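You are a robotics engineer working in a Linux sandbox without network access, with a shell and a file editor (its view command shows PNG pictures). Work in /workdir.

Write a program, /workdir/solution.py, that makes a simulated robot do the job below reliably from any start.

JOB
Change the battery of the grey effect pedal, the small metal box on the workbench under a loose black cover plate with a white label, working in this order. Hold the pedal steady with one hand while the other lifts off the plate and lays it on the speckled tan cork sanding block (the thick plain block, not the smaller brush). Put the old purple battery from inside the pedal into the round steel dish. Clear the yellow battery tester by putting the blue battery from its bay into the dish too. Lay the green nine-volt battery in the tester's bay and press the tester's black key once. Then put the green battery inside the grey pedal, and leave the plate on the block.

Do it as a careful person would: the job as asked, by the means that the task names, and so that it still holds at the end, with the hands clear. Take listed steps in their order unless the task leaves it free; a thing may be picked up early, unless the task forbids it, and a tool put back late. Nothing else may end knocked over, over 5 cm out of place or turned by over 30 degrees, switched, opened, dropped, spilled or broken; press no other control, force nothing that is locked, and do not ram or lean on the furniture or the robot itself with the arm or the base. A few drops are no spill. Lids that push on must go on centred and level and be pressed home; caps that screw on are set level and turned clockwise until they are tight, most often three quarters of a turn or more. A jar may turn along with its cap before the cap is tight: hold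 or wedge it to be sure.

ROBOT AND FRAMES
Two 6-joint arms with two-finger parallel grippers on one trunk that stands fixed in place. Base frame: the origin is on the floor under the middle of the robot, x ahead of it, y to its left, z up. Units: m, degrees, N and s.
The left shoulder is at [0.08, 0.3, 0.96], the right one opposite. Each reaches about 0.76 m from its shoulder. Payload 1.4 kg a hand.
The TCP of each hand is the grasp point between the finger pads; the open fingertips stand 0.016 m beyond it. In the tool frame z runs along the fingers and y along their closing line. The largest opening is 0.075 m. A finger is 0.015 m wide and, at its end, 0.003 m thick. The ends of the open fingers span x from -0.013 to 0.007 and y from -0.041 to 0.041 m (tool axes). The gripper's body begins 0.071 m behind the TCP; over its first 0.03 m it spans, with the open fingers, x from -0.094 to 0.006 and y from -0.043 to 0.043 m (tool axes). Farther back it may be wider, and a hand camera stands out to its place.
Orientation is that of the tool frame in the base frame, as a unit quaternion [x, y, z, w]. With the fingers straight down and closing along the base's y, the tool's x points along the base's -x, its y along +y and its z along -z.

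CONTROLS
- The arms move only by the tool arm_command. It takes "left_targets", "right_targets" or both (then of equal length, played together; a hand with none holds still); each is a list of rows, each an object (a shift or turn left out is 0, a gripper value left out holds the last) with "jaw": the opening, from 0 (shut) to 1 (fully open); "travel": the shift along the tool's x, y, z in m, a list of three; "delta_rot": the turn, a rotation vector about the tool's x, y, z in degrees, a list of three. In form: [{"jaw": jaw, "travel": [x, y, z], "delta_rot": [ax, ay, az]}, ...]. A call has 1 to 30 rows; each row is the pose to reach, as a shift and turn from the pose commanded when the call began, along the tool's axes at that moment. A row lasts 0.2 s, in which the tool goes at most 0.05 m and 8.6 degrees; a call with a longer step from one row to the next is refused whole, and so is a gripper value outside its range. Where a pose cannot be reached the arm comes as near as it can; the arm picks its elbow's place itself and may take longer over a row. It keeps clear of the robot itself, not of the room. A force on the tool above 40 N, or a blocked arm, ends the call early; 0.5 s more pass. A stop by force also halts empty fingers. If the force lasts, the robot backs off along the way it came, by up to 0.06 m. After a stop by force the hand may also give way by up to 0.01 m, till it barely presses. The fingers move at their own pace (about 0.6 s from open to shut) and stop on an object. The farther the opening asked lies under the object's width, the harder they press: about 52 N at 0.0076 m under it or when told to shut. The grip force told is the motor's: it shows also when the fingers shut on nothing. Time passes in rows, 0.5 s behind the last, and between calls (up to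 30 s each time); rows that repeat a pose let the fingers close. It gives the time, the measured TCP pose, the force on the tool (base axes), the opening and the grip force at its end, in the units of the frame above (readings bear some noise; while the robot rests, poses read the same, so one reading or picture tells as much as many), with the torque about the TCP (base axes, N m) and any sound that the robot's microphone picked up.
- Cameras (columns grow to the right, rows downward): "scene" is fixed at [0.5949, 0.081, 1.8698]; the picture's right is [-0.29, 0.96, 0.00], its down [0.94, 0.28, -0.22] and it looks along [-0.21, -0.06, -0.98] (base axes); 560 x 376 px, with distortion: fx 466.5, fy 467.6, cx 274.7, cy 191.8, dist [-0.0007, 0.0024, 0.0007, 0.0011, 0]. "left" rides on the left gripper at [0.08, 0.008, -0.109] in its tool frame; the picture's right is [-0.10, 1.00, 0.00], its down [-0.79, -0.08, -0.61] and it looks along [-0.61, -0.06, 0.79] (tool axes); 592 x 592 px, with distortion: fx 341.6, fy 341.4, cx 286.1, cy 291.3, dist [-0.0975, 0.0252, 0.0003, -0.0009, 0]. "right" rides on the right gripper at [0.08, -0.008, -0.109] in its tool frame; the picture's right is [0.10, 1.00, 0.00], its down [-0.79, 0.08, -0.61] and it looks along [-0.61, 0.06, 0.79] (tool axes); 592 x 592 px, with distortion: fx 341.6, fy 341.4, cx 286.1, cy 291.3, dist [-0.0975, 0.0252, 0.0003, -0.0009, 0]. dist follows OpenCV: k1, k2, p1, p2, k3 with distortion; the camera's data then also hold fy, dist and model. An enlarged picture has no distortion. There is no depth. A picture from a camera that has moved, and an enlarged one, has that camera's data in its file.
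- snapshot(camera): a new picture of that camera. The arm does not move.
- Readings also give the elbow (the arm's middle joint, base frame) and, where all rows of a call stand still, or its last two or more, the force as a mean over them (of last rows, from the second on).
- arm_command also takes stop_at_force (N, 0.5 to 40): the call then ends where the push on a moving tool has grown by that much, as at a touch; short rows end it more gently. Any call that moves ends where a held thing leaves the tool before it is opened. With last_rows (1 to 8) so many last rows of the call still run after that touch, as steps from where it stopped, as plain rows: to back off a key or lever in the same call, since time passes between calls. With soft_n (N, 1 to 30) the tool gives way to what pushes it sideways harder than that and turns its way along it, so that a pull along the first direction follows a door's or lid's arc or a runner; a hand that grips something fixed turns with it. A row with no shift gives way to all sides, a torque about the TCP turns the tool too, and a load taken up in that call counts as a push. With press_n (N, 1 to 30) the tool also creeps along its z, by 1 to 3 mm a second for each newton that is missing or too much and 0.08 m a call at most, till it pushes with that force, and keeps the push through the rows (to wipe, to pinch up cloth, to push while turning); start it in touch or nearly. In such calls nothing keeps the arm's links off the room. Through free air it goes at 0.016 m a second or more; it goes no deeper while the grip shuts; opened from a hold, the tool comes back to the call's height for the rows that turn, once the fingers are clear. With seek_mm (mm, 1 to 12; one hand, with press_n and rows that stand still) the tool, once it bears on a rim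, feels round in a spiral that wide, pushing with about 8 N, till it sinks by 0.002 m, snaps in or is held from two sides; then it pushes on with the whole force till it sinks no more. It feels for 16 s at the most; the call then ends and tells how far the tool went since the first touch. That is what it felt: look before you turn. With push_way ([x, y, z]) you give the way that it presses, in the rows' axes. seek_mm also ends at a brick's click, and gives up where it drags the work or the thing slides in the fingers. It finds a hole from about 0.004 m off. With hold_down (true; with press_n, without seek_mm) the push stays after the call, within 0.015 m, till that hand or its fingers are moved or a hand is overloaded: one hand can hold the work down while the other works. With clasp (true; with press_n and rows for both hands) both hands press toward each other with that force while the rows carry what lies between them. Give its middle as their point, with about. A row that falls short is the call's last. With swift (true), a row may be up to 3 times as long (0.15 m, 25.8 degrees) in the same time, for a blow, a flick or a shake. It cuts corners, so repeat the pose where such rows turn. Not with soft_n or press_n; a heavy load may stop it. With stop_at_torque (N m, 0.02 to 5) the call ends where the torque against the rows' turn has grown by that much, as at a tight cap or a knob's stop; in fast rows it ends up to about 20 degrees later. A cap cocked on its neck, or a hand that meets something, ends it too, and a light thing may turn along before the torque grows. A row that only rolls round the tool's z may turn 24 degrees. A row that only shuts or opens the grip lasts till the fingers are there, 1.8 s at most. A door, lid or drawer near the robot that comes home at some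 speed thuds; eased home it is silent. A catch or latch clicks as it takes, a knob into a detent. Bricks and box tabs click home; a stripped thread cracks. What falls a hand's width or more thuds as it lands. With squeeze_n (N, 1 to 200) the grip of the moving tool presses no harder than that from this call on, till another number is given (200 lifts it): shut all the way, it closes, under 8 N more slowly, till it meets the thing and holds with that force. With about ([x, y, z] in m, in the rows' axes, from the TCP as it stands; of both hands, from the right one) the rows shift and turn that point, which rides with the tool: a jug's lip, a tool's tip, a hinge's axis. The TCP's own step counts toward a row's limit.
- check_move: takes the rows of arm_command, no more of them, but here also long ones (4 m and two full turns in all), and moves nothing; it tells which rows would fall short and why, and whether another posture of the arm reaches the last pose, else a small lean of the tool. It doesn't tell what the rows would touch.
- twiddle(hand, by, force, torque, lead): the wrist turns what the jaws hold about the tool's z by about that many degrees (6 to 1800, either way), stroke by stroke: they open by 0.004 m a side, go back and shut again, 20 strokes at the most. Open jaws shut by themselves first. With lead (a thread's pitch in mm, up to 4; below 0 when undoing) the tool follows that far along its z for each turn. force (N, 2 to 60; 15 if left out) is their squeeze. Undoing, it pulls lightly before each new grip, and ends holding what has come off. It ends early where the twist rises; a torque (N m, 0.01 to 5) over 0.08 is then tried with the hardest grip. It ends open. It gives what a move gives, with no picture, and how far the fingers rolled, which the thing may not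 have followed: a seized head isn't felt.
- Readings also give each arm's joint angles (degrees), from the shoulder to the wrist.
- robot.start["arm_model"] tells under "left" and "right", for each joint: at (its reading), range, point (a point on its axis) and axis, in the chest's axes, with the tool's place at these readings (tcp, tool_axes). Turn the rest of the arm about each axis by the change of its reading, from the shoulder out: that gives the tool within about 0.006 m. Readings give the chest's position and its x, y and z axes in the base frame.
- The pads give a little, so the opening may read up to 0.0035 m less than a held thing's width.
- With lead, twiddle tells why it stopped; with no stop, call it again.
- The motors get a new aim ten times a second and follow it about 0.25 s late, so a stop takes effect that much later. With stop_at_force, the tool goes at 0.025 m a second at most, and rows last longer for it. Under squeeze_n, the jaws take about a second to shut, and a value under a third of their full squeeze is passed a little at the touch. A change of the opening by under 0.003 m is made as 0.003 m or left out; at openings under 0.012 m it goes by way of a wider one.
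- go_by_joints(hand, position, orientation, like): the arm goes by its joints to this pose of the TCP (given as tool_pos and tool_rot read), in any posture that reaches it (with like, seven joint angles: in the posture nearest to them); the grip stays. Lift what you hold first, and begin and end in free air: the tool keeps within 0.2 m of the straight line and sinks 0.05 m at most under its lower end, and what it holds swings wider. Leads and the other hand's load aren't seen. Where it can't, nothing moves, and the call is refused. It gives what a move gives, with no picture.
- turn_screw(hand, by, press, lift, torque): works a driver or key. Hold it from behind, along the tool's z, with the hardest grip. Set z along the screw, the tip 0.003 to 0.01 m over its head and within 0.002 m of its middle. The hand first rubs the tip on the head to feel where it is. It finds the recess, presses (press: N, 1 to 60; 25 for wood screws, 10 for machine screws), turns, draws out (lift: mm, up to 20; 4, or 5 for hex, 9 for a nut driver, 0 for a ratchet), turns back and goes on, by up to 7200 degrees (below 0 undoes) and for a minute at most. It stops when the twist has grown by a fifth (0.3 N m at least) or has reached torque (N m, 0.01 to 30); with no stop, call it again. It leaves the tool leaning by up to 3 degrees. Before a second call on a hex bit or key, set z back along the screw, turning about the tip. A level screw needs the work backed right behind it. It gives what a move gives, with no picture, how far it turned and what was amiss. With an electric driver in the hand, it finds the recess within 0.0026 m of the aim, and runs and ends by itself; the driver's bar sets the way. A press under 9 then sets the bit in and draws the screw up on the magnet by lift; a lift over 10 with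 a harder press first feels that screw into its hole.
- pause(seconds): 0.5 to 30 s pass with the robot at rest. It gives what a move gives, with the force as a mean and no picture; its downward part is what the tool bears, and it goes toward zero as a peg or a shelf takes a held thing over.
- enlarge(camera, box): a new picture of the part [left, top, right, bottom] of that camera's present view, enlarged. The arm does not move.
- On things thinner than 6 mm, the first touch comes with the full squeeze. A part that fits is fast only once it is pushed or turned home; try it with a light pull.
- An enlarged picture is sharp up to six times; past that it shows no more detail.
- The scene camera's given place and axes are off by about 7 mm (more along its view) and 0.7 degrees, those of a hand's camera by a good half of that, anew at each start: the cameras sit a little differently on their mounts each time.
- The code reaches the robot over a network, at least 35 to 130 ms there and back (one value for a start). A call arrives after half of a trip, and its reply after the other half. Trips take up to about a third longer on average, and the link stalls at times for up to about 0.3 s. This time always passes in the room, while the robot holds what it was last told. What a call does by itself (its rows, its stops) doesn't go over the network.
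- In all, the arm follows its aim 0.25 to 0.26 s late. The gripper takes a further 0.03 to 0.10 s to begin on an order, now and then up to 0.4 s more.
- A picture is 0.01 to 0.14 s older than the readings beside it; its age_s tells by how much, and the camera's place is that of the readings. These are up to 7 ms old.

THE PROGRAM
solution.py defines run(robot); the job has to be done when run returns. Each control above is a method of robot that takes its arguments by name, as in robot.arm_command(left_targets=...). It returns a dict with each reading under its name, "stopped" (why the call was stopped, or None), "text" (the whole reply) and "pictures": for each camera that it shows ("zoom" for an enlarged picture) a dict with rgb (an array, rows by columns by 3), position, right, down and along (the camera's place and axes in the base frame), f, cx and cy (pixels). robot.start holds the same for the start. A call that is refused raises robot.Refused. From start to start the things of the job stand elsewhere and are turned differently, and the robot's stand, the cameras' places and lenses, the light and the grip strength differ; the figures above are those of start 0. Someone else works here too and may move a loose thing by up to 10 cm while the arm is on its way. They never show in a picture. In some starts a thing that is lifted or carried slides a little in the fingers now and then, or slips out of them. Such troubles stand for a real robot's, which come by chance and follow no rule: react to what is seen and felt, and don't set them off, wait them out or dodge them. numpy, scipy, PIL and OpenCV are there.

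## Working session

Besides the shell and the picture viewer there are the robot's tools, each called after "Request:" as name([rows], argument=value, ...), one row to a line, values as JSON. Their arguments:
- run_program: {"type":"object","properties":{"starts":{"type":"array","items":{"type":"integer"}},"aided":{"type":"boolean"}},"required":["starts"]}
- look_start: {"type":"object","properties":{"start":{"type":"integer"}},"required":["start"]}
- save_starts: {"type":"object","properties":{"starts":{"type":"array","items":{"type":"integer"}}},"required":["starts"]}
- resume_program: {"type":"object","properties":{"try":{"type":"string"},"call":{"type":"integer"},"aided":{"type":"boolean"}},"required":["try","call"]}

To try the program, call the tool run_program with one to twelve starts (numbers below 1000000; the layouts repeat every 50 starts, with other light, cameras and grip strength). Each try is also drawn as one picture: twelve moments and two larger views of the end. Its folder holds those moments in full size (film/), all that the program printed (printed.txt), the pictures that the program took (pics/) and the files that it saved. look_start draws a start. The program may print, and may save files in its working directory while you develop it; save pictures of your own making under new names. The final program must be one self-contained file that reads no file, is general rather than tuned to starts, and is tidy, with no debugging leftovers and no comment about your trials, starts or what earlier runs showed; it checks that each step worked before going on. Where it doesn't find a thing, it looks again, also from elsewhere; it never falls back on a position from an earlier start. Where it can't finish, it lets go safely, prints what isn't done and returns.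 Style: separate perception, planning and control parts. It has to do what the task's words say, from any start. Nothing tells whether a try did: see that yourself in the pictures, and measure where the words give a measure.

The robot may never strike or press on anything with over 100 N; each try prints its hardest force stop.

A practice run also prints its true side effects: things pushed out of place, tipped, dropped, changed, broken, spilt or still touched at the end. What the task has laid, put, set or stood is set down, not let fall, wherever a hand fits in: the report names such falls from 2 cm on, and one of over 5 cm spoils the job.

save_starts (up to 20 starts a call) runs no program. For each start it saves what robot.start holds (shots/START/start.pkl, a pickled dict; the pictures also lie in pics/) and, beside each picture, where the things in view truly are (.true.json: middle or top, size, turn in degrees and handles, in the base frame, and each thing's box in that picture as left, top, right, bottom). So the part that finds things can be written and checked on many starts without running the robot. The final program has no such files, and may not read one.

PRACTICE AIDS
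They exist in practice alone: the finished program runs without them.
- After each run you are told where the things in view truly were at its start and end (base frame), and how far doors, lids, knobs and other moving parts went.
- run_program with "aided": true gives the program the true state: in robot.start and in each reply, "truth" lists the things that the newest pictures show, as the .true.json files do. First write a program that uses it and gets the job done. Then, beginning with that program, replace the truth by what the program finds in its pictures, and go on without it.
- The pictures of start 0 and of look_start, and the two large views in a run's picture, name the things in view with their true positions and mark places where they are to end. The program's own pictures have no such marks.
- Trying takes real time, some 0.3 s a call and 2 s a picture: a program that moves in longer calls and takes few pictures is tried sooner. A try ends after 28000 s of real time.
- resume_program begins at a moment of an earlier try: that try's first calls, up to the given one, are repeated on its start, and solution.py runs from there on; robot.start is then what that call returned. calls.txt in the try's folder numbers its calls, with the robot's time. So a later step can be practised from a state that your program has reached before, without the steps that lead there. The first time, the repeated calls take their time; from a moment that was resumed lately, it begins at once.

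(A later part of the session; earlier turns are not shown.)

Request:
run_program(starts=[224,124,230,200,201,231,232,233,234,235,236,237], aided=true)

```text
start 224: the program ran to its end; ended at 317 s after 174 calls; force stops 0; side effects: none; picture: runs/051_start224/film.png
truly, at the start (base frame, m): grey effect pedal middle [0.47, -0.02, 0.904], turned 0.0 degrees; pedal base plate middle [0.445, -0.014, 0.929], turned 0.0 degrees; sanding block middle [0.391, 0.204, 0.895], turned 82.0 degrees; old nine-volt battery middle [0.498, -0.021, 0.904], turned -90.0 degrees; steel parts dish middle [0.537, 0.145, 0.901], turned -93.0 degrees; blue nine-volt battery middle [0.502, -0.175, 0.902], turned -90.0 degrees; green nine-volt battery middle [0.368, -0.099, 0.888], turned -58.0 degrees; tester bay top [0.502, -0.173, 0.894], turned -90.0 degrees; battery test key middle [0.502, -0.235, 0.909], slid to -0.0 (shut 0.0, open 0.002); battery tester middle [0.52, -0.2, 0.893], turned -90.0 degrees; scorched soldering board middle [0.715, 0.315, 0.883], turned -90.0 degrees; top bench drawer middle [0.535, -0.62, 0.76], slid to 0.0 (shut 0.0, open 0.36); red plectrum middle [0.664, 0.095, 0.881], turned -60.0 degrees; spare guitar neck middle [0.678, -0.459, 0.89], turned -90.0 degrees; blue plectrum middle [0.66, 0.059, 0.881], turned 10.0 degrees
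truly, at the end (base frame, m): grey effect pedal middle [0.47, -0.02, 0.904], turned 0.0 degrees; pedal base plate middle [0.392, 0.204, 0.911], turned -98.0 degrees; sanding block middle [0.391, 0.204, 0.895], turned 82.0 degrees; old nine-volt battery middle [0.524, 0.13, 0.902], turned -119.0 degrees; steel parts dish middle [0.537, 0.145, 0.901], turned -93.0 degrees; blue nine-volt battery middle [0.559, 0.167, 0.902], turned -59.0 degrees; green nine-volt battery middle [0.502, -0.019, 0.904], turned -90.0 degrees; tester bay top [0.504, -0.173, 0.894], turned -90.0 degrees; battery test key middle [0.503, -0.235, 0.909], slid to -0.0 (shut 0.0, open 0.002); battery tester middle [0.521, -0.2, 0.893], turned -90.0 degrees; grey pedal jack middle [0.446, -0.059, 0.902], turned to 0.0 degrees (shut 0.0, open 8.0); volume pot middle [0.675, 0.32, 0.903], turned -90.0 degrees; pot holding block middle [0.675, 0.305, 0.895], turned -90.0 degrees
truly, parts that move: battery test key slides from 0 (shut) to 2 (open) mm: -0 at the start, -0 to 2 on the way, -0 at the end; top bench drawer slides from 0 (shut) to 360 (open) mm: 0 at the start, 0 to 0 on the way, 0 at the end; grey pedal jack turns from 0 (shut) to 8 (open) degrees: 0 at the start, 0 to 0 on the way, 0 at the end
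The battery is changed.
real time 533

start 124: the program ran to its end; ended at 329 s after 185 calls; force stops 0; side effects: none; picture: runs/051_start124/film.png
truly, at the start (base frame, m): grey effect pedal middle [0.47, -0.02, 0.904], turned 0.0 degrees; pedal base plate middle [0.445, -0.014, 0.929], turned 0.0 degrees; sanding block middle [0.391, 0.204, 0.895], turned 82.0 degrees; old nine-volt battery middle [0.498, -0.021, 0.904], turned -90.0 degrees; steel parts dish middle [0.537, 0.145, 0.901], turned -93.0 degrees; blue nine-volt battery middle [0.502, -0.175, 0.902], turned -90.0 degrees; green nine-volt battery middle [0.368, -0.099, 0.888], turned -58.0 degrees; tester bay top [0.502, -0.173, 0.894], turned -90.0 degrees; battery test key middle [0.502, -0.235, 0.909], slid to -0.0 (shut 0.0, open 0.002); battery tester middle [0.52, -0.2, 0.893], turned -90.0 degrees; desoldering wick middle [0.691, 0.164, 0.884], turned -20.0 degrees; top bench drawer middle [0.535, -0.62, 0.76], slid to 0.0 (shut 0.0, open 0.36); red plectrum middle [0.664, 0.095, 0.881], turned -60.0 degrees; spare guitar neck middle [0.678, -0.459, 0.89], turned -90.0 degrees; blue plectrum middle [0.66, 0.059, 0.881], turned 10.0 degrees
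truly, at the end (base frame, m): grey effect pedal middle [0.47, -0.02, 0.904], turned 0.0 degrees; pedal base plate middle [0.392, 0.204, 0.911], turned -98.0 degrees; old nine-volt battery middle [0.523, 0.13, 0.902], turned -120.0 degrees; steel parts dish middle [0.537, 0.145, 0.901], turned -93.0 degrees; blue nine-volt battery middle [0.558, 0.165, 0.902], turned -61.0 degrees; green nine-volt battery middle [0.502, -0.02, 0.904], turned -90.0 degrees; tester bay top [0.502, -0.174, 0.894], turned -90.0 degrees; battery test key middle [0.501, -0.235, 0.909], slid to -0.0 (shut 0.0, open 0.002); battery tester middle [0.519, -0.2, 0.893], turned -90.0 degrees; grey pedal jack middle [0.446, -0.059, 0.902], turned to 0.0 degrees (shut 0.0, open 8.0); volume pot middle [0.675, 0.32, 0.903], turned -90.0 degrees; pot holding block middle [0.675, 0.305, 0.895], turned -90.0 degrees; red hookup wire middle [0.675, 0.288, 0.908], turned -90.0 degrees
truly, parts that move: battery test key slides from 0 (shut) to 2 (open) mm: -0 at the start, -0 to 2 on the way, -0 at the end; top bench drawer slides from 0 (shut) to 360 (open) mm: 0 at the start, 0 to 0 on the way, 0 at the end; grey pedal jack turns from 0 (shut) to 8 (open) degrees: 0 at the start, 0 to 0 on the way, 0 at the end
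The battery is changed.
real time 543

start 230: the program ran to its end; ended at 369 s after 215 calls; force stops 0; side effects: none; picture: runs/051_start230/film.png
truly, at the start (base frame, m): grey effect pedal middle [0.52, 0.03, 0.904], turned 0.0 degrees; pedal base plate middle [0.495, 0.036, 0.929], turned 0.0 degrees; sanding block middle [0.444, 0.219, 0.895], turned -169.0 degrees; old nine-volt battery middle [0.548, 0.029, 0.904], turned -90.0 degrees; steel parts dish middle [0.6, 0.2, 0.901], turned -90.0 degrees; blue nine-volt battery middle [0.552, -0.125, 0.902], turned -90.0 degrees; green nine-volt battery middle [0.49, -0.13, 0.888], turned 142.0 degrees; tester bay top [0.552, -0.123, 0.894], turned -90.0 degrees; battery test key middle [0.552, -0.185, 0.909], slid to -0.0 (shut 0.0, open 0.002); battery tester middle [0.57, -0.15, 0.893], turned -90.0 degrees; top bench drawer middle [0.585, -0.57, 0.76], slid to 0.0 (shut 0.0, open 0.36); pot holding block middle [0.725, 0.355, 0.895], turned -90.0 degrees; red hookup wire middle [0.725, 0.338, 0.908], turned -90.0 degrees; volume pot middle [0.725, 0.37, 0.903], turned -90.0 degrees; desoldering wick middle [0.741, 0.214, 0.884], turned -20.0 degrees; red plectrum middle [0.714, 0.145, 0.881], turned -60.0 degrees
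truly, at the end (base frame, m): grey effect pedal middle [0.52, 0.032, 0.904], turned 1.0 degrees; pedal base plate middle [0.445, 0.217, 0.911], turned 11.0 degrees; sanding block middle [0.444, 0.219, 0.895], turned -169.0 degrees; old nine-volt battery middle [0.602, 0.175, 0.902], turned -1.0 degrees; steel parts dish middle [0.6, 0.2, 0.901], turned -90.0 degrees; blue nine-volt battery middle [0.602, 0.226, 0.902], turned -1.0 degrees; green nine-volt battery middle [0.554, 0.034, 0.904], turned -90.0 degrees; tester bay top [0.553, -0.124, 0.894], turned -90.0 degrees; battery test key middle [0.553, -0.185, 0.909], slid to -0.0 (shut 0.0, open 0.002); battery tester middle [0.571, -0.15, 0.893], turned -90.0 degrees; grey pedal jack middle [0.497, -0.007, 0.902], turned to 0.0 degrees (shut 0.0, open 8.0)
truly, parts that move: battery test key slides from 0 (shut) to 2 (open) mm: -0 at the start, -0 to 2 on the way, -0 at the end; top bench drawer slides from 0 (shut) to 360 (open) mm: 0 at the start, 0 to 0 on the way, 0 at the end; grey pedal jack turns from 0 (shut) to 8 (open) degrees: 0 at the start, 0 to 0 on the way, 0 at the end
The battery is changed.
real time 590

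start 200: the program ran to its end; ended at 416 s after 219 calls; force stops 0; side effects: none; picture: runs/051_start200/film.png
truly, at the start (base frame, m): grey effect pedal middle [0.52, 0.03, 0.904], turned 0.0 degrees; pedal base plate middle [0.495, 0.036, 0.929], turned 0.0 degrees; sanding block middle [0.441, 0.136, 0.895], turned -158.0 degrees; old nine-volt battery middle [0.548, 0.029, 0.904], turned -90.0 degrees; steel parts dish middle [0.6, 0.2, 0.901], turned -90.0 degrees; blue nine-volt battery middle [0.552, -0.125, 0.902], turned -90.0 degrees; green nine-volt battery middle [0.449, -0.07, 0.888], turned 104.0 degrees; tester bay top [0.552, -0.123, 0.894], turned -90.0 degrees; battery test key middle [0.552, -0.185, 0.909], slid to -0.0 (shut 0.0, open 0.002); battery tester middle [0.57, -0.15, 0.893], turned -90.0 degrees; top bench drawer middle [0.585, -0.57, 0.76], slid to 0.0 (shut 0.0, open 0.36); pot holding block middle [0.725, 0.355, 0.895], turned -90.0 degrees; red hookup wire middle [0.725, 0.338, 0.908], turned -90.0 degrees; volume pot middle [0.725, 0.37, 0.903], turned -90.0 degrees; desoldering wick middle [0.741, 0.214, 0.884], turned -20.0 degrees; red plectrum middle [0.714, 0.145, 0.881], turned -60.0 degrees
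truly, at the end (base frame, m): grey effect pedal middle [0.521, 0.027, 0.904], turned 0.0 degrees; pedal base plate middle [0.446, 0.137, 0.911], turned 22.0 degrees; sanding block middle [0.441, 0.136, 0.895], turned -158.0 degrees; old nine-volt battery middle [0.587, 0.219, 0.902], turned 31.0 degrees; steel parts dish middle [0.6, 0.2, 0.901], turned -90.0 degrees; blue nine-volt battery middle [0.605, 0.174, 0.902], turned 30.0 degrees; green nine-volt battery middle [0.548, 0.025, 0.904], turned -89.0 degrees; tester bay top [0.558, -0.124, 0.894], turned -89.0 degrees; battery test key middle [0.559, -0.185, 0.909], slid to -0.0 (shut 0.0, open 0.002); battery tester middle [0.576, -0.15, 0.893], turned -89.0 degrees; grey pedal jack middle [0.497, -0.011, 0.902], turned to 0.0 degrees (shut 0.0, open 8.0)
truly, parts that move: battery test key slides from 0 (shut) to 2 (open) mm: -0 at the start, -0 to 2 on the way, -0 at the end; top bench drawer slides from 0 (shut) to 360 (open) mm: 0 at the start, 0 to 0 on the way, 0 at the end; grey pedal jack turns from 0 (shut) to 8 (open) degrees: 0 at the start, 0 to 0 on the way, 0 at the end
The battery is changed.
real time 682

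start 201: the program ran to its end; ended at 459 s after 255 calls; force stops 0; side effects: none; picture: runs/051_start201/film.png
truly, at the start (base frame, m): grey effect pedal middle [0.52, 0.03, 0.904], turned 0.0 degrees; pedal base plate middle [0.495, 0.036, 0.929], turned 0.0 degrees; sanding block middle [0.443, 0.144, 0.895], turned -88.0 degrees; old nine-volt battery middle [0.548, 0.029, 0.904], turned -90.0 degrees; steel parts dish middle [0.599, 0.186, 0.901], turned 175.0 degrees; blue nine-volt battery middle [0.552, -0.125, 0.902], turned -90.0 degrees; green nine-volt battery middle [0.444, -0.04, 0.888], turned 23.0 degrees; tester bay top [0.552, -0.123, 0.894], turned -90.0 degrees; battery test key middle [0.552, -0.185, 0.909], slid to -0.0 (shut 0.0, open 0.002); battery tester middle [0.57, -0.15, 0.893], turned -90.0 degrees; grey pedal jack middle [0.496, -0.009, 0.902], turned to 0.0 degrees (shut 0.0, open 8.0); top bench drawer middle [0.585, -0.57, 0.76], slid to 0.0 (shut 0.0, open 0.36); desoldering wick middle [0.741, 0.214, 0.884], turned -20.0 degrees; red plectrum middle [0.714, 0.145, 0.881], turned -60.0 degrees; blue plectrum middle [0.71, 0.109, 0.881], turned 10.0 degrees; spare guitar neck middle [0.728, -0.409, 0.89], turned -90.0 degrees
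truly, at the end (base frame, m): grey effect pedal middle [0.52, 0.026, 0.904], turned 2.0 degrees; pedal base plate middle [0.446, 0.141, 0.911], turned -88.0 degrees; sanding block middle [0.443, 0.144, 0.895], turned -88.0 degrees; old nine-volt battery middle [0.585, 0.165, 0.902], turned -62.0 degrees; steel parts dish middle [0.599, 0.186, 0.901], turned 175.0 degrees; blue nine-volt battery middle [0.623, 0.203, 0.902], turned -31.0 degrees; green nine-volt battery middle [0.548, 0.026, 0.904], turned -88.0 degrees; tester bay top [0.555, -0.123, 0.894], turned -90.0 degrees; battery test key middle [0.555, -0.185, 0.909], slid to -0.0 (shut 0.0, open 0.002); battery tester middle [0.573, -0.15, 0.893], turned -90.0 degrees; grey pedal jack middle [0.497, -0.013, 0.902], turned to 0.0 degrees (shut 0.0, open 8.0)
truly, parts that move: battery test key slides from 0 (shut) to 2 (open) mm: -0 at the start, -0 to 2 on the way, -0 at the end; grey pedal jack turns from 0 (shut) to 8 (open) degrees: 0 at the start, 0 to 0 on the way, 0 at the end; top bench drawer slides from 0 (shut) to 360 (open) mm: 0 at the start, 0 to 0 on the way, 0 at the end
Trying again: the right hand has no clean grip on the green battery.
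The battery is changed.
real time 723

start 231: the program ran to its end; ended at 380 s after 188 calls; force stops 0; side effects: none; picture: runs/051_start231/film.png
truly, at the start (base frame, m): grey effect pedal middle [0.52, 0.03, 0.904], turned 0.0 degrees; pedal base plate middle [0.495, 0.036, 0.929], turned 0.0 degrees; sanding block middle [0.433, 0.127, 0.895], turned 1.0 degrees; old nine-volt battery middle [0.548, 0.029, 0.904], turned -90.0 degrees; steel parts dish middle [0.6, 0.2, 0.901], turned -90.0 degrees; blue nine-volt battery middle [0.552, -0.125, 0.902], turned -90.0 degrees; green nine-volt battery middle [0.425, -0.063, 0.888], turned -65.0 degrees; tester bay top [0.552, -0.123, 0.894], turned -90.0 degrees; battery test key middle [0.552, -0.185, 0.909], slid to -0.0 (shut 0.0, open 0.002); battery tester middle [0.57, -0.15, 0.893], turned -90.0 degrees; top bench drawer middle [0.585, -0.57, 0.76], slid to 0.0 (shut 0.0, open 0.36); pot holding block middle [0.725, 0.355, 0.895], turned -90.0 degrees; red hookup wire middle [0.725, 0.338, 0.908], turned -90.0 degrees; volume pot middle [0.725, 0.37, 0.903], turned -90.0 degrees; desoldering wick middle [0.741, 0.214, 0.884], turned -20.0 degrees; red plectrum middle [0.714, 0.145, 0.881], turned -60.0 degrees
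truly, at the end (base frame, m): grey effect pedal middle [0.52, 0.028, 0.904], turned 1.0 degrees; pedal base plate middle [0.442, 0.125, 0.911], turned 1.0 degrees; sanding block middle [0.433, 0.127, 0.895], turned 1.0 degrees; old nine-volt battery middle [0.588, 0.18, 0.902], turned -59.0 degrees; steel parts dish middle [0.6, 0.2, 0.901], turned -90.0 degrees; blue nine-volt battery middle [0.624, 0.218, 0.902], turned -31.0 degrees; green nine-volt battery middle [0.548, 0.029, 0.904], turned -89.0 degrees; tester bay top [0.554, -0.122, 0.894], turned -90.0 degrees; battery test key middle [0.553, -0.183, 0.909], slid to -0.0 (shut 0.0, open 0.002); battery tester middle [0.571, -0.148, 0.893], turned -90.0 degrees; grey pedal jack middle [0.497, -0.011, 0.902], turned to 0.0 degrees (shut 0.0, open 8.0)
truly, parts that move: battery test key slides from 0 (shut) to 2 (open) mm: -0 at the start, -0 to 2 on the way, -0 at the end; top bench drawer slides from 0 (shut) to 360 (open) mm: 0 at the start, 0 to 0 on the way, 0 at the end; grey pedal jack turns from 0 (shut) to 8 (open) degrees: 0 at the start, 0 to 0 on the way, 0 at the end
The battery is changed.
real time 678

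start 232: the program ran to its end; ended at 469 s after 238 calls; force stops 0; side effects: none; picture: runs/051_start232/film.png
truly, at the start (base frame, m): grey effect pedal middle [0.52, -0.02, 0.904], turned 0.0 degrees; pedal base plate middle [0.495, -0.014, 0.929], turned 0.0 degrees; sanding block middle [0.447, 0.178, 0.895], turned 26.0 degrees; old nine-volt battery middle [0.548, -0.021, 0.904], turned -90.0 degrees; steel parts dish middle [0.6, 0.15, 0.901], turned -90.0 degrees; blue nine-volt battery middle [0.552, -0.175, 0.902], turned -90.0 degrees; green nine-volt battery middle [0.416, -0.055, 0.888], turned 52.0 degrees; tester bay top [0.552, -0.173, 0.894], turned -90.0 degrees; battery test key middle [0.552, -0.235, 0.909], slid to -0.0 (shut 0.0, open 0.002); battery tester middle [0.57, -0.2, 0.893], turned -90.0 degrees; grey pedal jack middle [0.496, -0.059, 0.902], turned to 0.0 degrees (shut 0.0, open 8.0); top bench drawer middle [0.585, -0.62, 0.76], slid to 0.0 (shut 0.0, open 0.36)
truly, at the end (base frame, m): grey effect pedal middle [0.521, -0.019, 0.904], turned 0.0 degrees; pedal base plate middle [0.451, 0.178, 0.911], turned 26.0 degrees; sanding block middle [0.447, 0.178, 0.895], turned 26.0 degrees; old nine-volt battery middle [0.625, 0.166, 0.902], turned -31.0 degrees; steel parts dish middle [0.6, 0.15, 0.901], turned -90.0 degrees; blue nine-volt battery middle [0.584, 0.134, 0.902], turned -60.0 degrees; green nine-volt battery middle [0.552, -0.018, 0.904], turned -90.0 degrees; tester bay top [0.555, -0.174, 0.894], turned -90.0 degrees; battery test key middle [0.555, -0.236, 0.909], slid to -0.0 (shut 0.0, open 0.002); battery tester middle [0.573, -0.201, 0.893], turned -90.0 degrees; grey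 pedal jack middle [0.497, -0.058, 0.902], turned to 0.0 degrees (shut 0.0, open 8.0)
truly, parts that move: battery test key slides from 0 (shut) to 2 (open) mm: -0 at the start, -0 to 2 on the way, -0 at the end; grey pedal jack turns from 0 (shut) to 8 (open) degrees: 0 at the start, 0 to 0 on the way, 0 at the end; top bench drawer slides from 0 (shut) to 360 (open) mm: 0 at the start, 0 to 0 on the way, 0 at the end
Trying again: the blue battery slipped out of the right hand.
The battery is changed.
real time 745

start 233: the program ran to its end; ended at 429 s after 220 calls; force stops 0; side effects: none; picture: runs/051_start233/film.png
truly, at the start (base frame, m): grey effect pedal middle [0.52, 0.03, 0.904], turned 0.0 degrees; pedal base plate middle [0.495, 0.036, 0.929], turned 0.0 degrees; sanding block middle [0.445, 0.135, 0.895], turned 32.0 degrees; old nine-volt battery middle [0.548, 0.029, 0.904], turned -90.0 degrees; steel parts dish middle [0.607, 0.154, 0.901], turned 180.0 degrees; blue nine-volt battery middle [0.552, -0.125, 0.902], turned -90.0 degrees; green nine-volt battery middle [0.432, -0.099, 0.888], turned 47.0 degrees; tester bay top [0.552, -0.123, 0.894], turned -90.0 degrees; battery test key middle [0.552, -0.185, 0.909], slid to -0.0 (shut 0.0, open 0.002); battery tester middle [0.57, -0.15, 0.893], turned -90.0 degrees; top bench drawer middle [0.585, -0.57, 0.76], slid to 0.0 (shut 0.0, open 0.36); pot holding block middle [0.725, 0.355, 0.895], turned -90.0 degrees; red hookup wire middle [0.725, 0.338, 0.908], turned -90.0 degrees; volume pot middle [0.725, 0.37, 0.903], turned -90.0 degrees; desoldering wick middle [0.741, 0.214, 0.884], turned -20.0 degrees; red plectrum middle [0.714, 0.145, 0.881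], turned -60.0 degrees
truly, at the end (base frame, m): grey effect pedal middle [0.521, 0.029, 0.904], turned 0.0 degrees; pedal base plate middle [0.45, 0.137, 0.911], turned 33.0 degrees; sanding block middle [0.445, 0.135, 0.895], turned 32.0 degrees; old nine-volt battery middle [0.614, 0.125, 0.902], turned 0.0 degrees; steel parts dish middle [0.607, 0.154, 0.901], turned 180.0 degrees; blue nine-volt battery middle [0.589, 0.171, 0.902], turned 0.0 degrees; green nine-volt battery middle [0.549, 0.029, 0.904], turned -80.0 degrees; tester bay top [0.556, -0.122, 0.894], turned -90.0 degrees; battery test key middle [0.556, -0.184, 0.909], slid to -0.0 (shut 0.0, open 0.002); battery tester middle [0.574, -0.149, 0.893], turned -90.0 degrees; grey pedal jack middle [0.497, -0.01, 0.902], turned to 0.0 degrees (shut 0.0, open 8.0)
truly, parts that move: battery test key slides from 0 (shut) to 2 (open) mm: -0 at the start, -0 to 2 on the way, -0 at the end; top bench drawer slides from 0 (shut) to 360 (open) mm: 0 at the start, 0 to 0 on the way, 0 at the end; grey pedal jack turns from 0 (shut) to 8 (open) degrees: 0 at the start, 0 to 0 on the way, 0 at the end
The battery is changed.
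real time 710

start 234: the program ran to its end; ended at 373 s after 206 calls; force stops 0; side effects: none; picture: runs/051_start234/film.png
truly, at the start (base frame, m): grey effect pedal middle [0.47, -0.02, 0.904], turned 0.0 degrees; pedal base plate middle [0.445, -0.014, 0.929], turned 0.0 degrees; sanding block middle [0.398, 0.175, 0.895], turned 112.0 degrees; old nine-volt battery middle [0.498, -0.021, 0.904], turned -90.0 degrees; steel parts dish middle [0.55, 0.15, 0.901], turned -90.0 degrees; blue nine-volt battery middle [0.502, -0.175, 0.902], turned -90.0 degrees; green nine-volt battery middle [0.429, -0.186, 0.888], turned 153.0 degrees; tester bay top [0.502, -0.173, 0.894], turned -90.0 degrees; battery test key middle [0.502, -0.235, 0.909], slid to -0.0 (shut 0.0, open 0.002); battery tester middle [0.52, -0.2, 0.893], turned -90.0 degrees; pot holding block middle [0.675, 0.305, 0.895], turned -90.0 degrees; volume pot middle [0.675, 0.32, 0.903], turned -90.0 degrees; red hookup wire middle [0.675, 0.288, 0.908], turned -90.0 degrees; desoldering wick middle [0.691, 0.164, 0.884], turned -20.0 degrees; scorched soldering board middle [0.715, 0.315, 0.883], turned -90.0 degrees; top bench drawer middle [0.535, -0.62, 0.76], slid to 0.0 (shut 0.0, open 0.36)
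truly, at the end (base frame, m): grey effect pedal middle [0.47, -0.02, 0.904], turned 0.0 degrees; pedal base plate middle [0.397, 0.176, 0.911], turned -67.0 degrees; sanding block middle [0.398, 0.175, 0.895], turned 112.0 degrees; old nine-volt battery middle [0.535, 0.131, 0.902], turned -60.0 degrees; steel parts dish middle [0.55, 0.15, 0.901], turned -90.0 degrees; blue nine-volt battery middle [0.571, 0.167, 0.902], turned -30.0 degrees; green nine-volt battery middle [0.501, -0.023, 0.904], turned -90.0 degrees; tester bay top [0.501, -0.173, 0.894], turned -89.0 degrees; battery test key middle [0.501, -0.234, 0.909], slid to -0.0 (shut 0.0, open 0.002); battery tester middle [0.519, -0.199, 0.893], turned -89.0 degrees; grey pedal jack middle [0.446, -0.059, 0.902], turned to 0.0 degrees (shut 0.0, open 8.0); volume pot middle [0.675, 0.32, 0.903], turned -90.0 degrees; pot holding block middle [0.675, 0.305, 0.895], turned -90.0 degrees; red hookup wire middle [0.675, 0.288, 0.908], turned -90.0 degrees
truly, parts that move: battery test key slides from 0 (shut) to 2 (open) mm: -0 at the start, -0 to 2 on the way, -0 at the end; top bench drawer slides from 0 (shut) to 360 (open) mm: 0 at the start, 0 to 0 on the way, 0 at the end; grey pedal jack turns from 0 (shut) to 8 (open) degrees: 0 at the start, 0 to 0 on the way, 0 at the end
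The battery is changed.
real time 639

start 235: the program ran to its end; ended at 429 s after 227 calls; force stops 0; side effects: none; picture: runs/051_start235/film.png
truly, at the start (base frame, m): grey effect pedal middle [0.52, -0.02, 0.904], turned 0.0 degrees; pedal base plate middle [0.495, -0.014, 0.929], turned 0.0 degrees; sanding block middle [0.478, 0.258, 0.895], turned 88.0 degrees; old nine-volt battery middle [0.548, -0.021, 0.904], turned -90.0 degrees; steel parts dish middle [0.6, 0.15, 0.901], turned -90.0 degrees; blue nine-volt battery middle [0.552, -0.175, 0.902], turned -90.0 degrees; green nine-volt battery middle [0.407, -0.166, 0.888], turned 103.0 degrees; tester bay top [0.552, -0.173, 0.894], turned -90.0 degrees; battery test key middle [0.552, -0.235, 0.909], slid to -0.0 (shut 0.0, open 0.002); battery tester middle [0.57, -0.2, 0.893], turned -90.0 degrees; grey pedal jack middle [0.496, -0.059, 0.902], turned to 0.0 degrees (shut 0.0, open 8.0); pot holding block middle [0.725, 0.305, 0.895], turned -90.0 degrees; volume pot middle [0.725, 0.32, 0.903], turned -90.0 degrees; red hookup wire middle [0.725, 0.288, 0.908], turned -90.0 degrees; desoldering wick middle [0.741, 0.164, 0.884], turned -20.0 degrees; top bench drawer middle [0.585, -0.62, 0.76], slid to 0.0 (shut 0.0, open 0.36)
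truly, at the end (base frame, m): grey effect pedal middle [0.519, -0.022, 0.904], turned 2.0 degrees; pedal base plate middle [0.481, 0.257, 0.911], turned -92.0 degrees; sanding block middle [0.478, 0.258, 0.895], turned 88.0 degrees; old nine-volt battery middle [0.585, 0.132, 0.902], turned -30.0 degrees; steel parts dish middle [0.6, 0.15, 0.901], turned -90.0 degrees; blue nine-volt battery middle [0.604, 0.176, 0.902], turned -30.0 degrees; green nine-volt battery middle [0.548, -0.02, 0.904], turned -88.0 degrees; tester bay top [0.558, -0.17, 0.894], turned -91.0 degrees; battery test key middle [0.557, -0.232, 0.909], slid to -0.0 (shut 0.0, open 0.002); battery tester middle [0.575, -0.197, 0.893], turned -91.0 degrees; grey pedal jack middle [0.496, -0.061, 0.902], turned to 0.0 degrees (shut 0.0, open 8.0)
truly, parts that move: battery test key slides from 0 (shut) to 2 (open) mm: -0 at the start, -0 to 2 on the way, -0 at the end; grey pedal jack turns from 0 (shut) to 8 (open) degrees: 0 at the start, 0 to 0 on the way, 0 at the end; top bench drawer slides from 0 (shut) to 360 (open) mm: 0 at the start, 0 to 0 on the way, 0 at the end
Trying again: the purple battery slipped out of the left hand.
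The battery is changed.
real time 672

start 236: the program ran to its end; ended at 347 s after 196 calls; force stops 0; side effects: none; picture: runs/051_start236/film.png
truly, at the start (base frame, m): grey effect pedal middle [0.47, -0.02, 0.904], turned 0.0 degrees; pedal base plate middle [0.445, -0.014, 0.929], turned 0.0 degrees; sanding block middle [0.405, 0.171, 0.895], turned 128.0 degrees; old nine-volt battery middle [0.498, -0.021, 0.904], turned -90.0 degrees; steel parts dish middle [0.55, 0.15, 0.901], turned -90.0 degrees; blue nine-volt battery middle [0.502, -0.175, 0.902], turned -90.0 degrees; green nine-volt battery middle [0.408, -0.181, 0.888], turned -148.0 degrees; tester bay top [0.502, -0.173, 0.894], turned -90.0 degrees; battery test key middle [0.502, -0.235, 0.909], slid to -0.0 (shut 0.0, open 0.002); battery tester middle [0.52, -0.2, 0.893], turned -90.0 degrees; pot holding block middle [0.675, 0.305, 0.895], turned -90.0 degrees; volume pot middle [0.675, 0.32, 0.903], turned -90.0 degrees; red hookup wire middle [0.675, 0.288, 0.908], turned -90.0 degrees; desoldering wick middle [0.691, 0.164, 0.884], turned -20.0 degrees; scorched soldering board middle [0.715, 0.315, 0.883], turned -90.0 degrees; top bench drawer middle [0.535, -0.62, 0.76], slid to 0.0 (shut 0.0, open 0.36)
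truly, at the end (base frame, m): grey effect pedal middle [0.469, -0.02, 0.904], turned 0.0 degrees; pedal base plate middle [0.41, 0.169, 0.911], turned -52.0 degrees; old nine-volt battery middle [0.556, 0.124, 0.902], turned 1.0 degrees; steel parts dish middle [0.55, 0.15, 0.901], turned -90.0 degrees; blue nine-volt battery middle [0.533, 0.169, 0.902], turned -149.0 degrees; green nine-volt battery middle [0.499, -0.021, 0.904], turned -90.0 degrees; tester bay top [0.502, -0.173, 0.894], turned -90.0 degrees; battery test key middle [0.501, -0.235, 0.909], slid to -0.0 (shut 0.0, open 0.002); battery tester middle [0.519, -0.2, 0.893], turned -90.0 degrees; grey pedal jack middle [0.445, -0.059, 0.902], turned to 0.0 degrees (shut 0.0, open 8.0); volume pot middle [0.675, 0.32, 0.903], turned -90.0 degrees; pot holding block middle [0.675, 0.305, 0.895], turned -90.0 degrees; red hookup wire middle [0.675, 0.288, 0.908], turned -90.0 degrees
truly, parts that move: battery test key slides from 0 (shut) to 2 (open) mm: -0 at the start, -0 to 2 on the way, -0 at the end; top bench drawer slides from 0 (shut) to 360 (open) mm: 0 at the start, 0 to 0 on the way, 0 at the end; grey pedal jack turns from 0 (shut) to 8 (open) degrees: 0 at the start, 0 to 0 on the way, 0 at the end
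The battery is changed.
real time 579

start 237: the program ran to its end; ended at 387 s after 220 calls; force stops 0; side effects: none; picture: runs/051_start237/film.png
truly, at the start (base frame, m): grey effect pedal middle [0.52, 0.03, 0.904], turned 0.0 degrees; pedal base plate middle [0.495, 0.036, 0.929], turned 0.0 degrees; sanding block middle [0.435, 0.199, 0.895], turned -169.0 degrees; old nine-volt battery middle [0.548, 0.029, 0.904], turned -90.0 degrees; steel parts dish middle [0.6, 0.2, 0.901], turned -90.0 degrees; blue nine-volt battery middle [0.552, -0.125, 0.902], turned -90.0 degrees; green nine-volt battery middle [0.469, -0.079, 0.888], turned -149.0 degrees; tester bay top [0.552, -0.123, 0.894], turned -90.0 degrees; battery test key middle [0.552, -0.185, 0.909], slid to -0.0 (shut 0.0, open 0.002); battery tester middle [0.57, -0.15, 0.893], turned -90.0 degrees; top bench drawer middle [0.585, -0.57, 0.76], slid to 0.0 (shut 0.0, open 0.36); desoldering wick middle [0.741, 0.214, 0.884], turned -20.0 degrees; red plectrum middle [0.714, 0.145, 0.881], turned -60.0 degrees; spare guitar neck middle [0.728, -0.409, 0.89], turned -90.0 degrees; blue plectrum middle [0.71, 0.109, 0.881], turned 10.0 degrees
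truly, at the end (base frame, m): grey effect pedal middle [0.519, 0.028, 0.904], turned 3.0 degrees; pedal base plate middle [0.442, 0.199, 0.911], turned 11.0 degrees; old nine-volt battery middle [0.585, 0.181, 0.902], turned -31.0 degrees; steel parts dish middle [0.6, 0.2, 0.901], turned -90.0 degrees; blue nine-volt battery middle [0.6, 0.227, 0.902], turned -31.0 degrees; green nine-volt battery middle [0.547, 0.029, 0.904], turned -88.0 degrees; tester bay top [0.561, -0.122, 0.894], turned -88.0 degrees; battery test key middle [0.563, -0.184, 0.909], slid to -0.0 (shut 0.0, open 0.002); battery tester middle [0.579, -0.148, 0.893], turned -88.0 degrees; grey pedal jack middle [0.497, -0.011, 0.902], turned to 0.0 degrees (shut 0.0, open 8.0)
truly, parts that move: battery test key slides from 0 (shut) to 2 (open) mm: -0 at the start, -0 to 2 on the way, -0 at the end; top bench drawer slides from 0 (shut) to 360 (open) mm: 0 at the start, 0 to 0 on the way, 0 at the end; grey pedal jack turns from 0 (shut) to 8 (open) degrees: 0 at the start, 0 to 0 on the way, 0 at the end
The battery is changed.
real time 640
```

```bash
cd /workdir; grep -h "click" runs/051_*/trace.txt | cut -c1-200; grep -l SLID runs/051_*/trace.txt; grep -n "tes .* e\[" runs/051_start237/trace.txt | sed 's/.*look #\([0-9]*\).*\(tes [^|]*\).*/\1 \2/' | tail -5; grep -n -B3 -A8 click runs/051_start237/trace.txt | cut -c1-220
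```

```text
   #151 t=275 right rows=6  [ 503.8 -235.2  925.6] w=0.0 g=43 F= [4.4 0.2 8.2] heard=click
   #196 t=375 right rows=6  [ 555.8 -186.9  923.2] w=0.0 g=39 F= [4.5 2.5 7.5] heard=click
   #226 t=413 right rows=6  [ 553.3 -190.   918.7] w=0.0 g=42 F= [5.6 1.  4.5] heard=click
   #142 t=266 right rows=6  [ 504.9 -236.1  925.2] w=0.0 g=42 F= [4.3 1.1 8.3] heard=click
   #188 t=328 right rows=6  [ 551.7 -184.2  928.3] w=0.0 g=45 F= [5.1 1.2 8.4] heard=click
   #163 t=335 right rows=5  [ 555.7 -177.3  932.6] w=0.0 g=45 F= [5.2 1.  8.7] heard=click
   #195 t=383 right rows=6  [ 554.9 -233.7  927.4] w=0.0 g=42 F= [3.8 0.8 6.6] heard=click
   #183 t=375 right rows=6  [ 553.  -184.9  927.1] w=0.0 g=40 F= [4.2 1.5 8. ] heard=click
   #168 t=313 right rows=6  [ 501.1 -234.4  924. ] w=0.0 g=40 F= [-2.4 -0.9  6. ] heard=click
   #204 t=393 right rows=6  [ 554.2 -234.4  926.5] w=0.0 g=45 F= [4.5 0.4 8.3] heard=click
   #160 t=291 right rows=6  [ 501.7 -233.8  927.1] w=0.0 g=44 F= [4.8 1.7 8.8] heard=click
   #174 t=319 right rows=6  [ 560.4 -182.7  929.5] w=0.0 g=40 F= [3.1 1.  5.6] heard=click
202 tes 0.82/96 e[-17.3 -11.4   0. ]-2 
207 tes 0.81/98 e[-17.3 -11.5   0. ]-2 
210 tes 0.82/101 e[-17.4 -11.2   0. ]-2 
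218 tes 0.84/96 e[-16.6 -12.3   0. ]-1 
323:  survey #220 1.9s pla 0.74/206 e[-13.9 -14.3   0.4]-0 | ped 0.95/250 e[-15.1 -12.    0. ]-1 | tes 0.85/198 e[-16.6 -12.3   0. ]-1 | blo? 0.36/34 e[-10.5  -7.6   0. ]1 | dis 0.98/180 e[-14.  -14.4  -0. ] | pur 0.95/40 e[-17.1 -19.2  -1.3]-2 | blu 0.98/40 e[-11.6 -12.5   0.1]-0 | gre 0.84/50 e[-14.7 -12.7   0.5]-1
252-   #172 t=317 right rows=2  [ 555.  -183.9  940.9] w=0.0 g=40 F= [-3.3 -1.1 -1. ]
253-  look #173 right 0.6s/m32 corr [-0.3 -0.3  0.1  0.   0.1  0. ] tes 0.84/210 e[-14.8 -10.5   0. ]-0 | gre 0.99/25 e[-12.8 -11.3   0.6]-1
254-  steer miss [-0.  -0.2 -1.1 -0.2] angle 0.2
255:   #174 t=319 right rows=6  [ 560.4 -182.7  929.5] w=0.0 g=40 F= [3.1 1.  5.6] heard=click
256-   #175 t=320 right rows=3  [ 560.1 -183.7  942.3] w=0.0 g=40 F= [-5.2 -0.4 -1.9]
257-MOVE green battery
258-INSPECT green battery
259-   #176 t=322 right rows=6  [ 535.6 -123.5 1013.3] w=0.0 g=40 F= [-10.   -3.9  -4.7]
260-  look #177 right 0.7s/m20 corr [-1.9 -2.5 -0.1 -0.   0.  -0.9] ped 0.88/154 e[-15.  -10.5  -0. ]-1 | tes 0.89/220 e[-17.8 -12.    0. ]-1 | gre 0.95/39 e[-16.4 -11.9   0.6]-1
261- plan 0.1s ('right green battery cost 5.10 at [ 540.9 -134.   923.4] yaw 1 pitch 35 roll -0 open 68', '->', 'pedal', '')
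262-   #178 t=325 right rows=1 jaw=68.0 [ 535.8 -124.8 1013.7] w=68.0 g=0 F= [-1.1 -0.2 -1.5]
263- approach right green battery cost 5.10 at [ 540.9 -134.   923.4] yaw 1 pitch 35 roll -0 open 68
```

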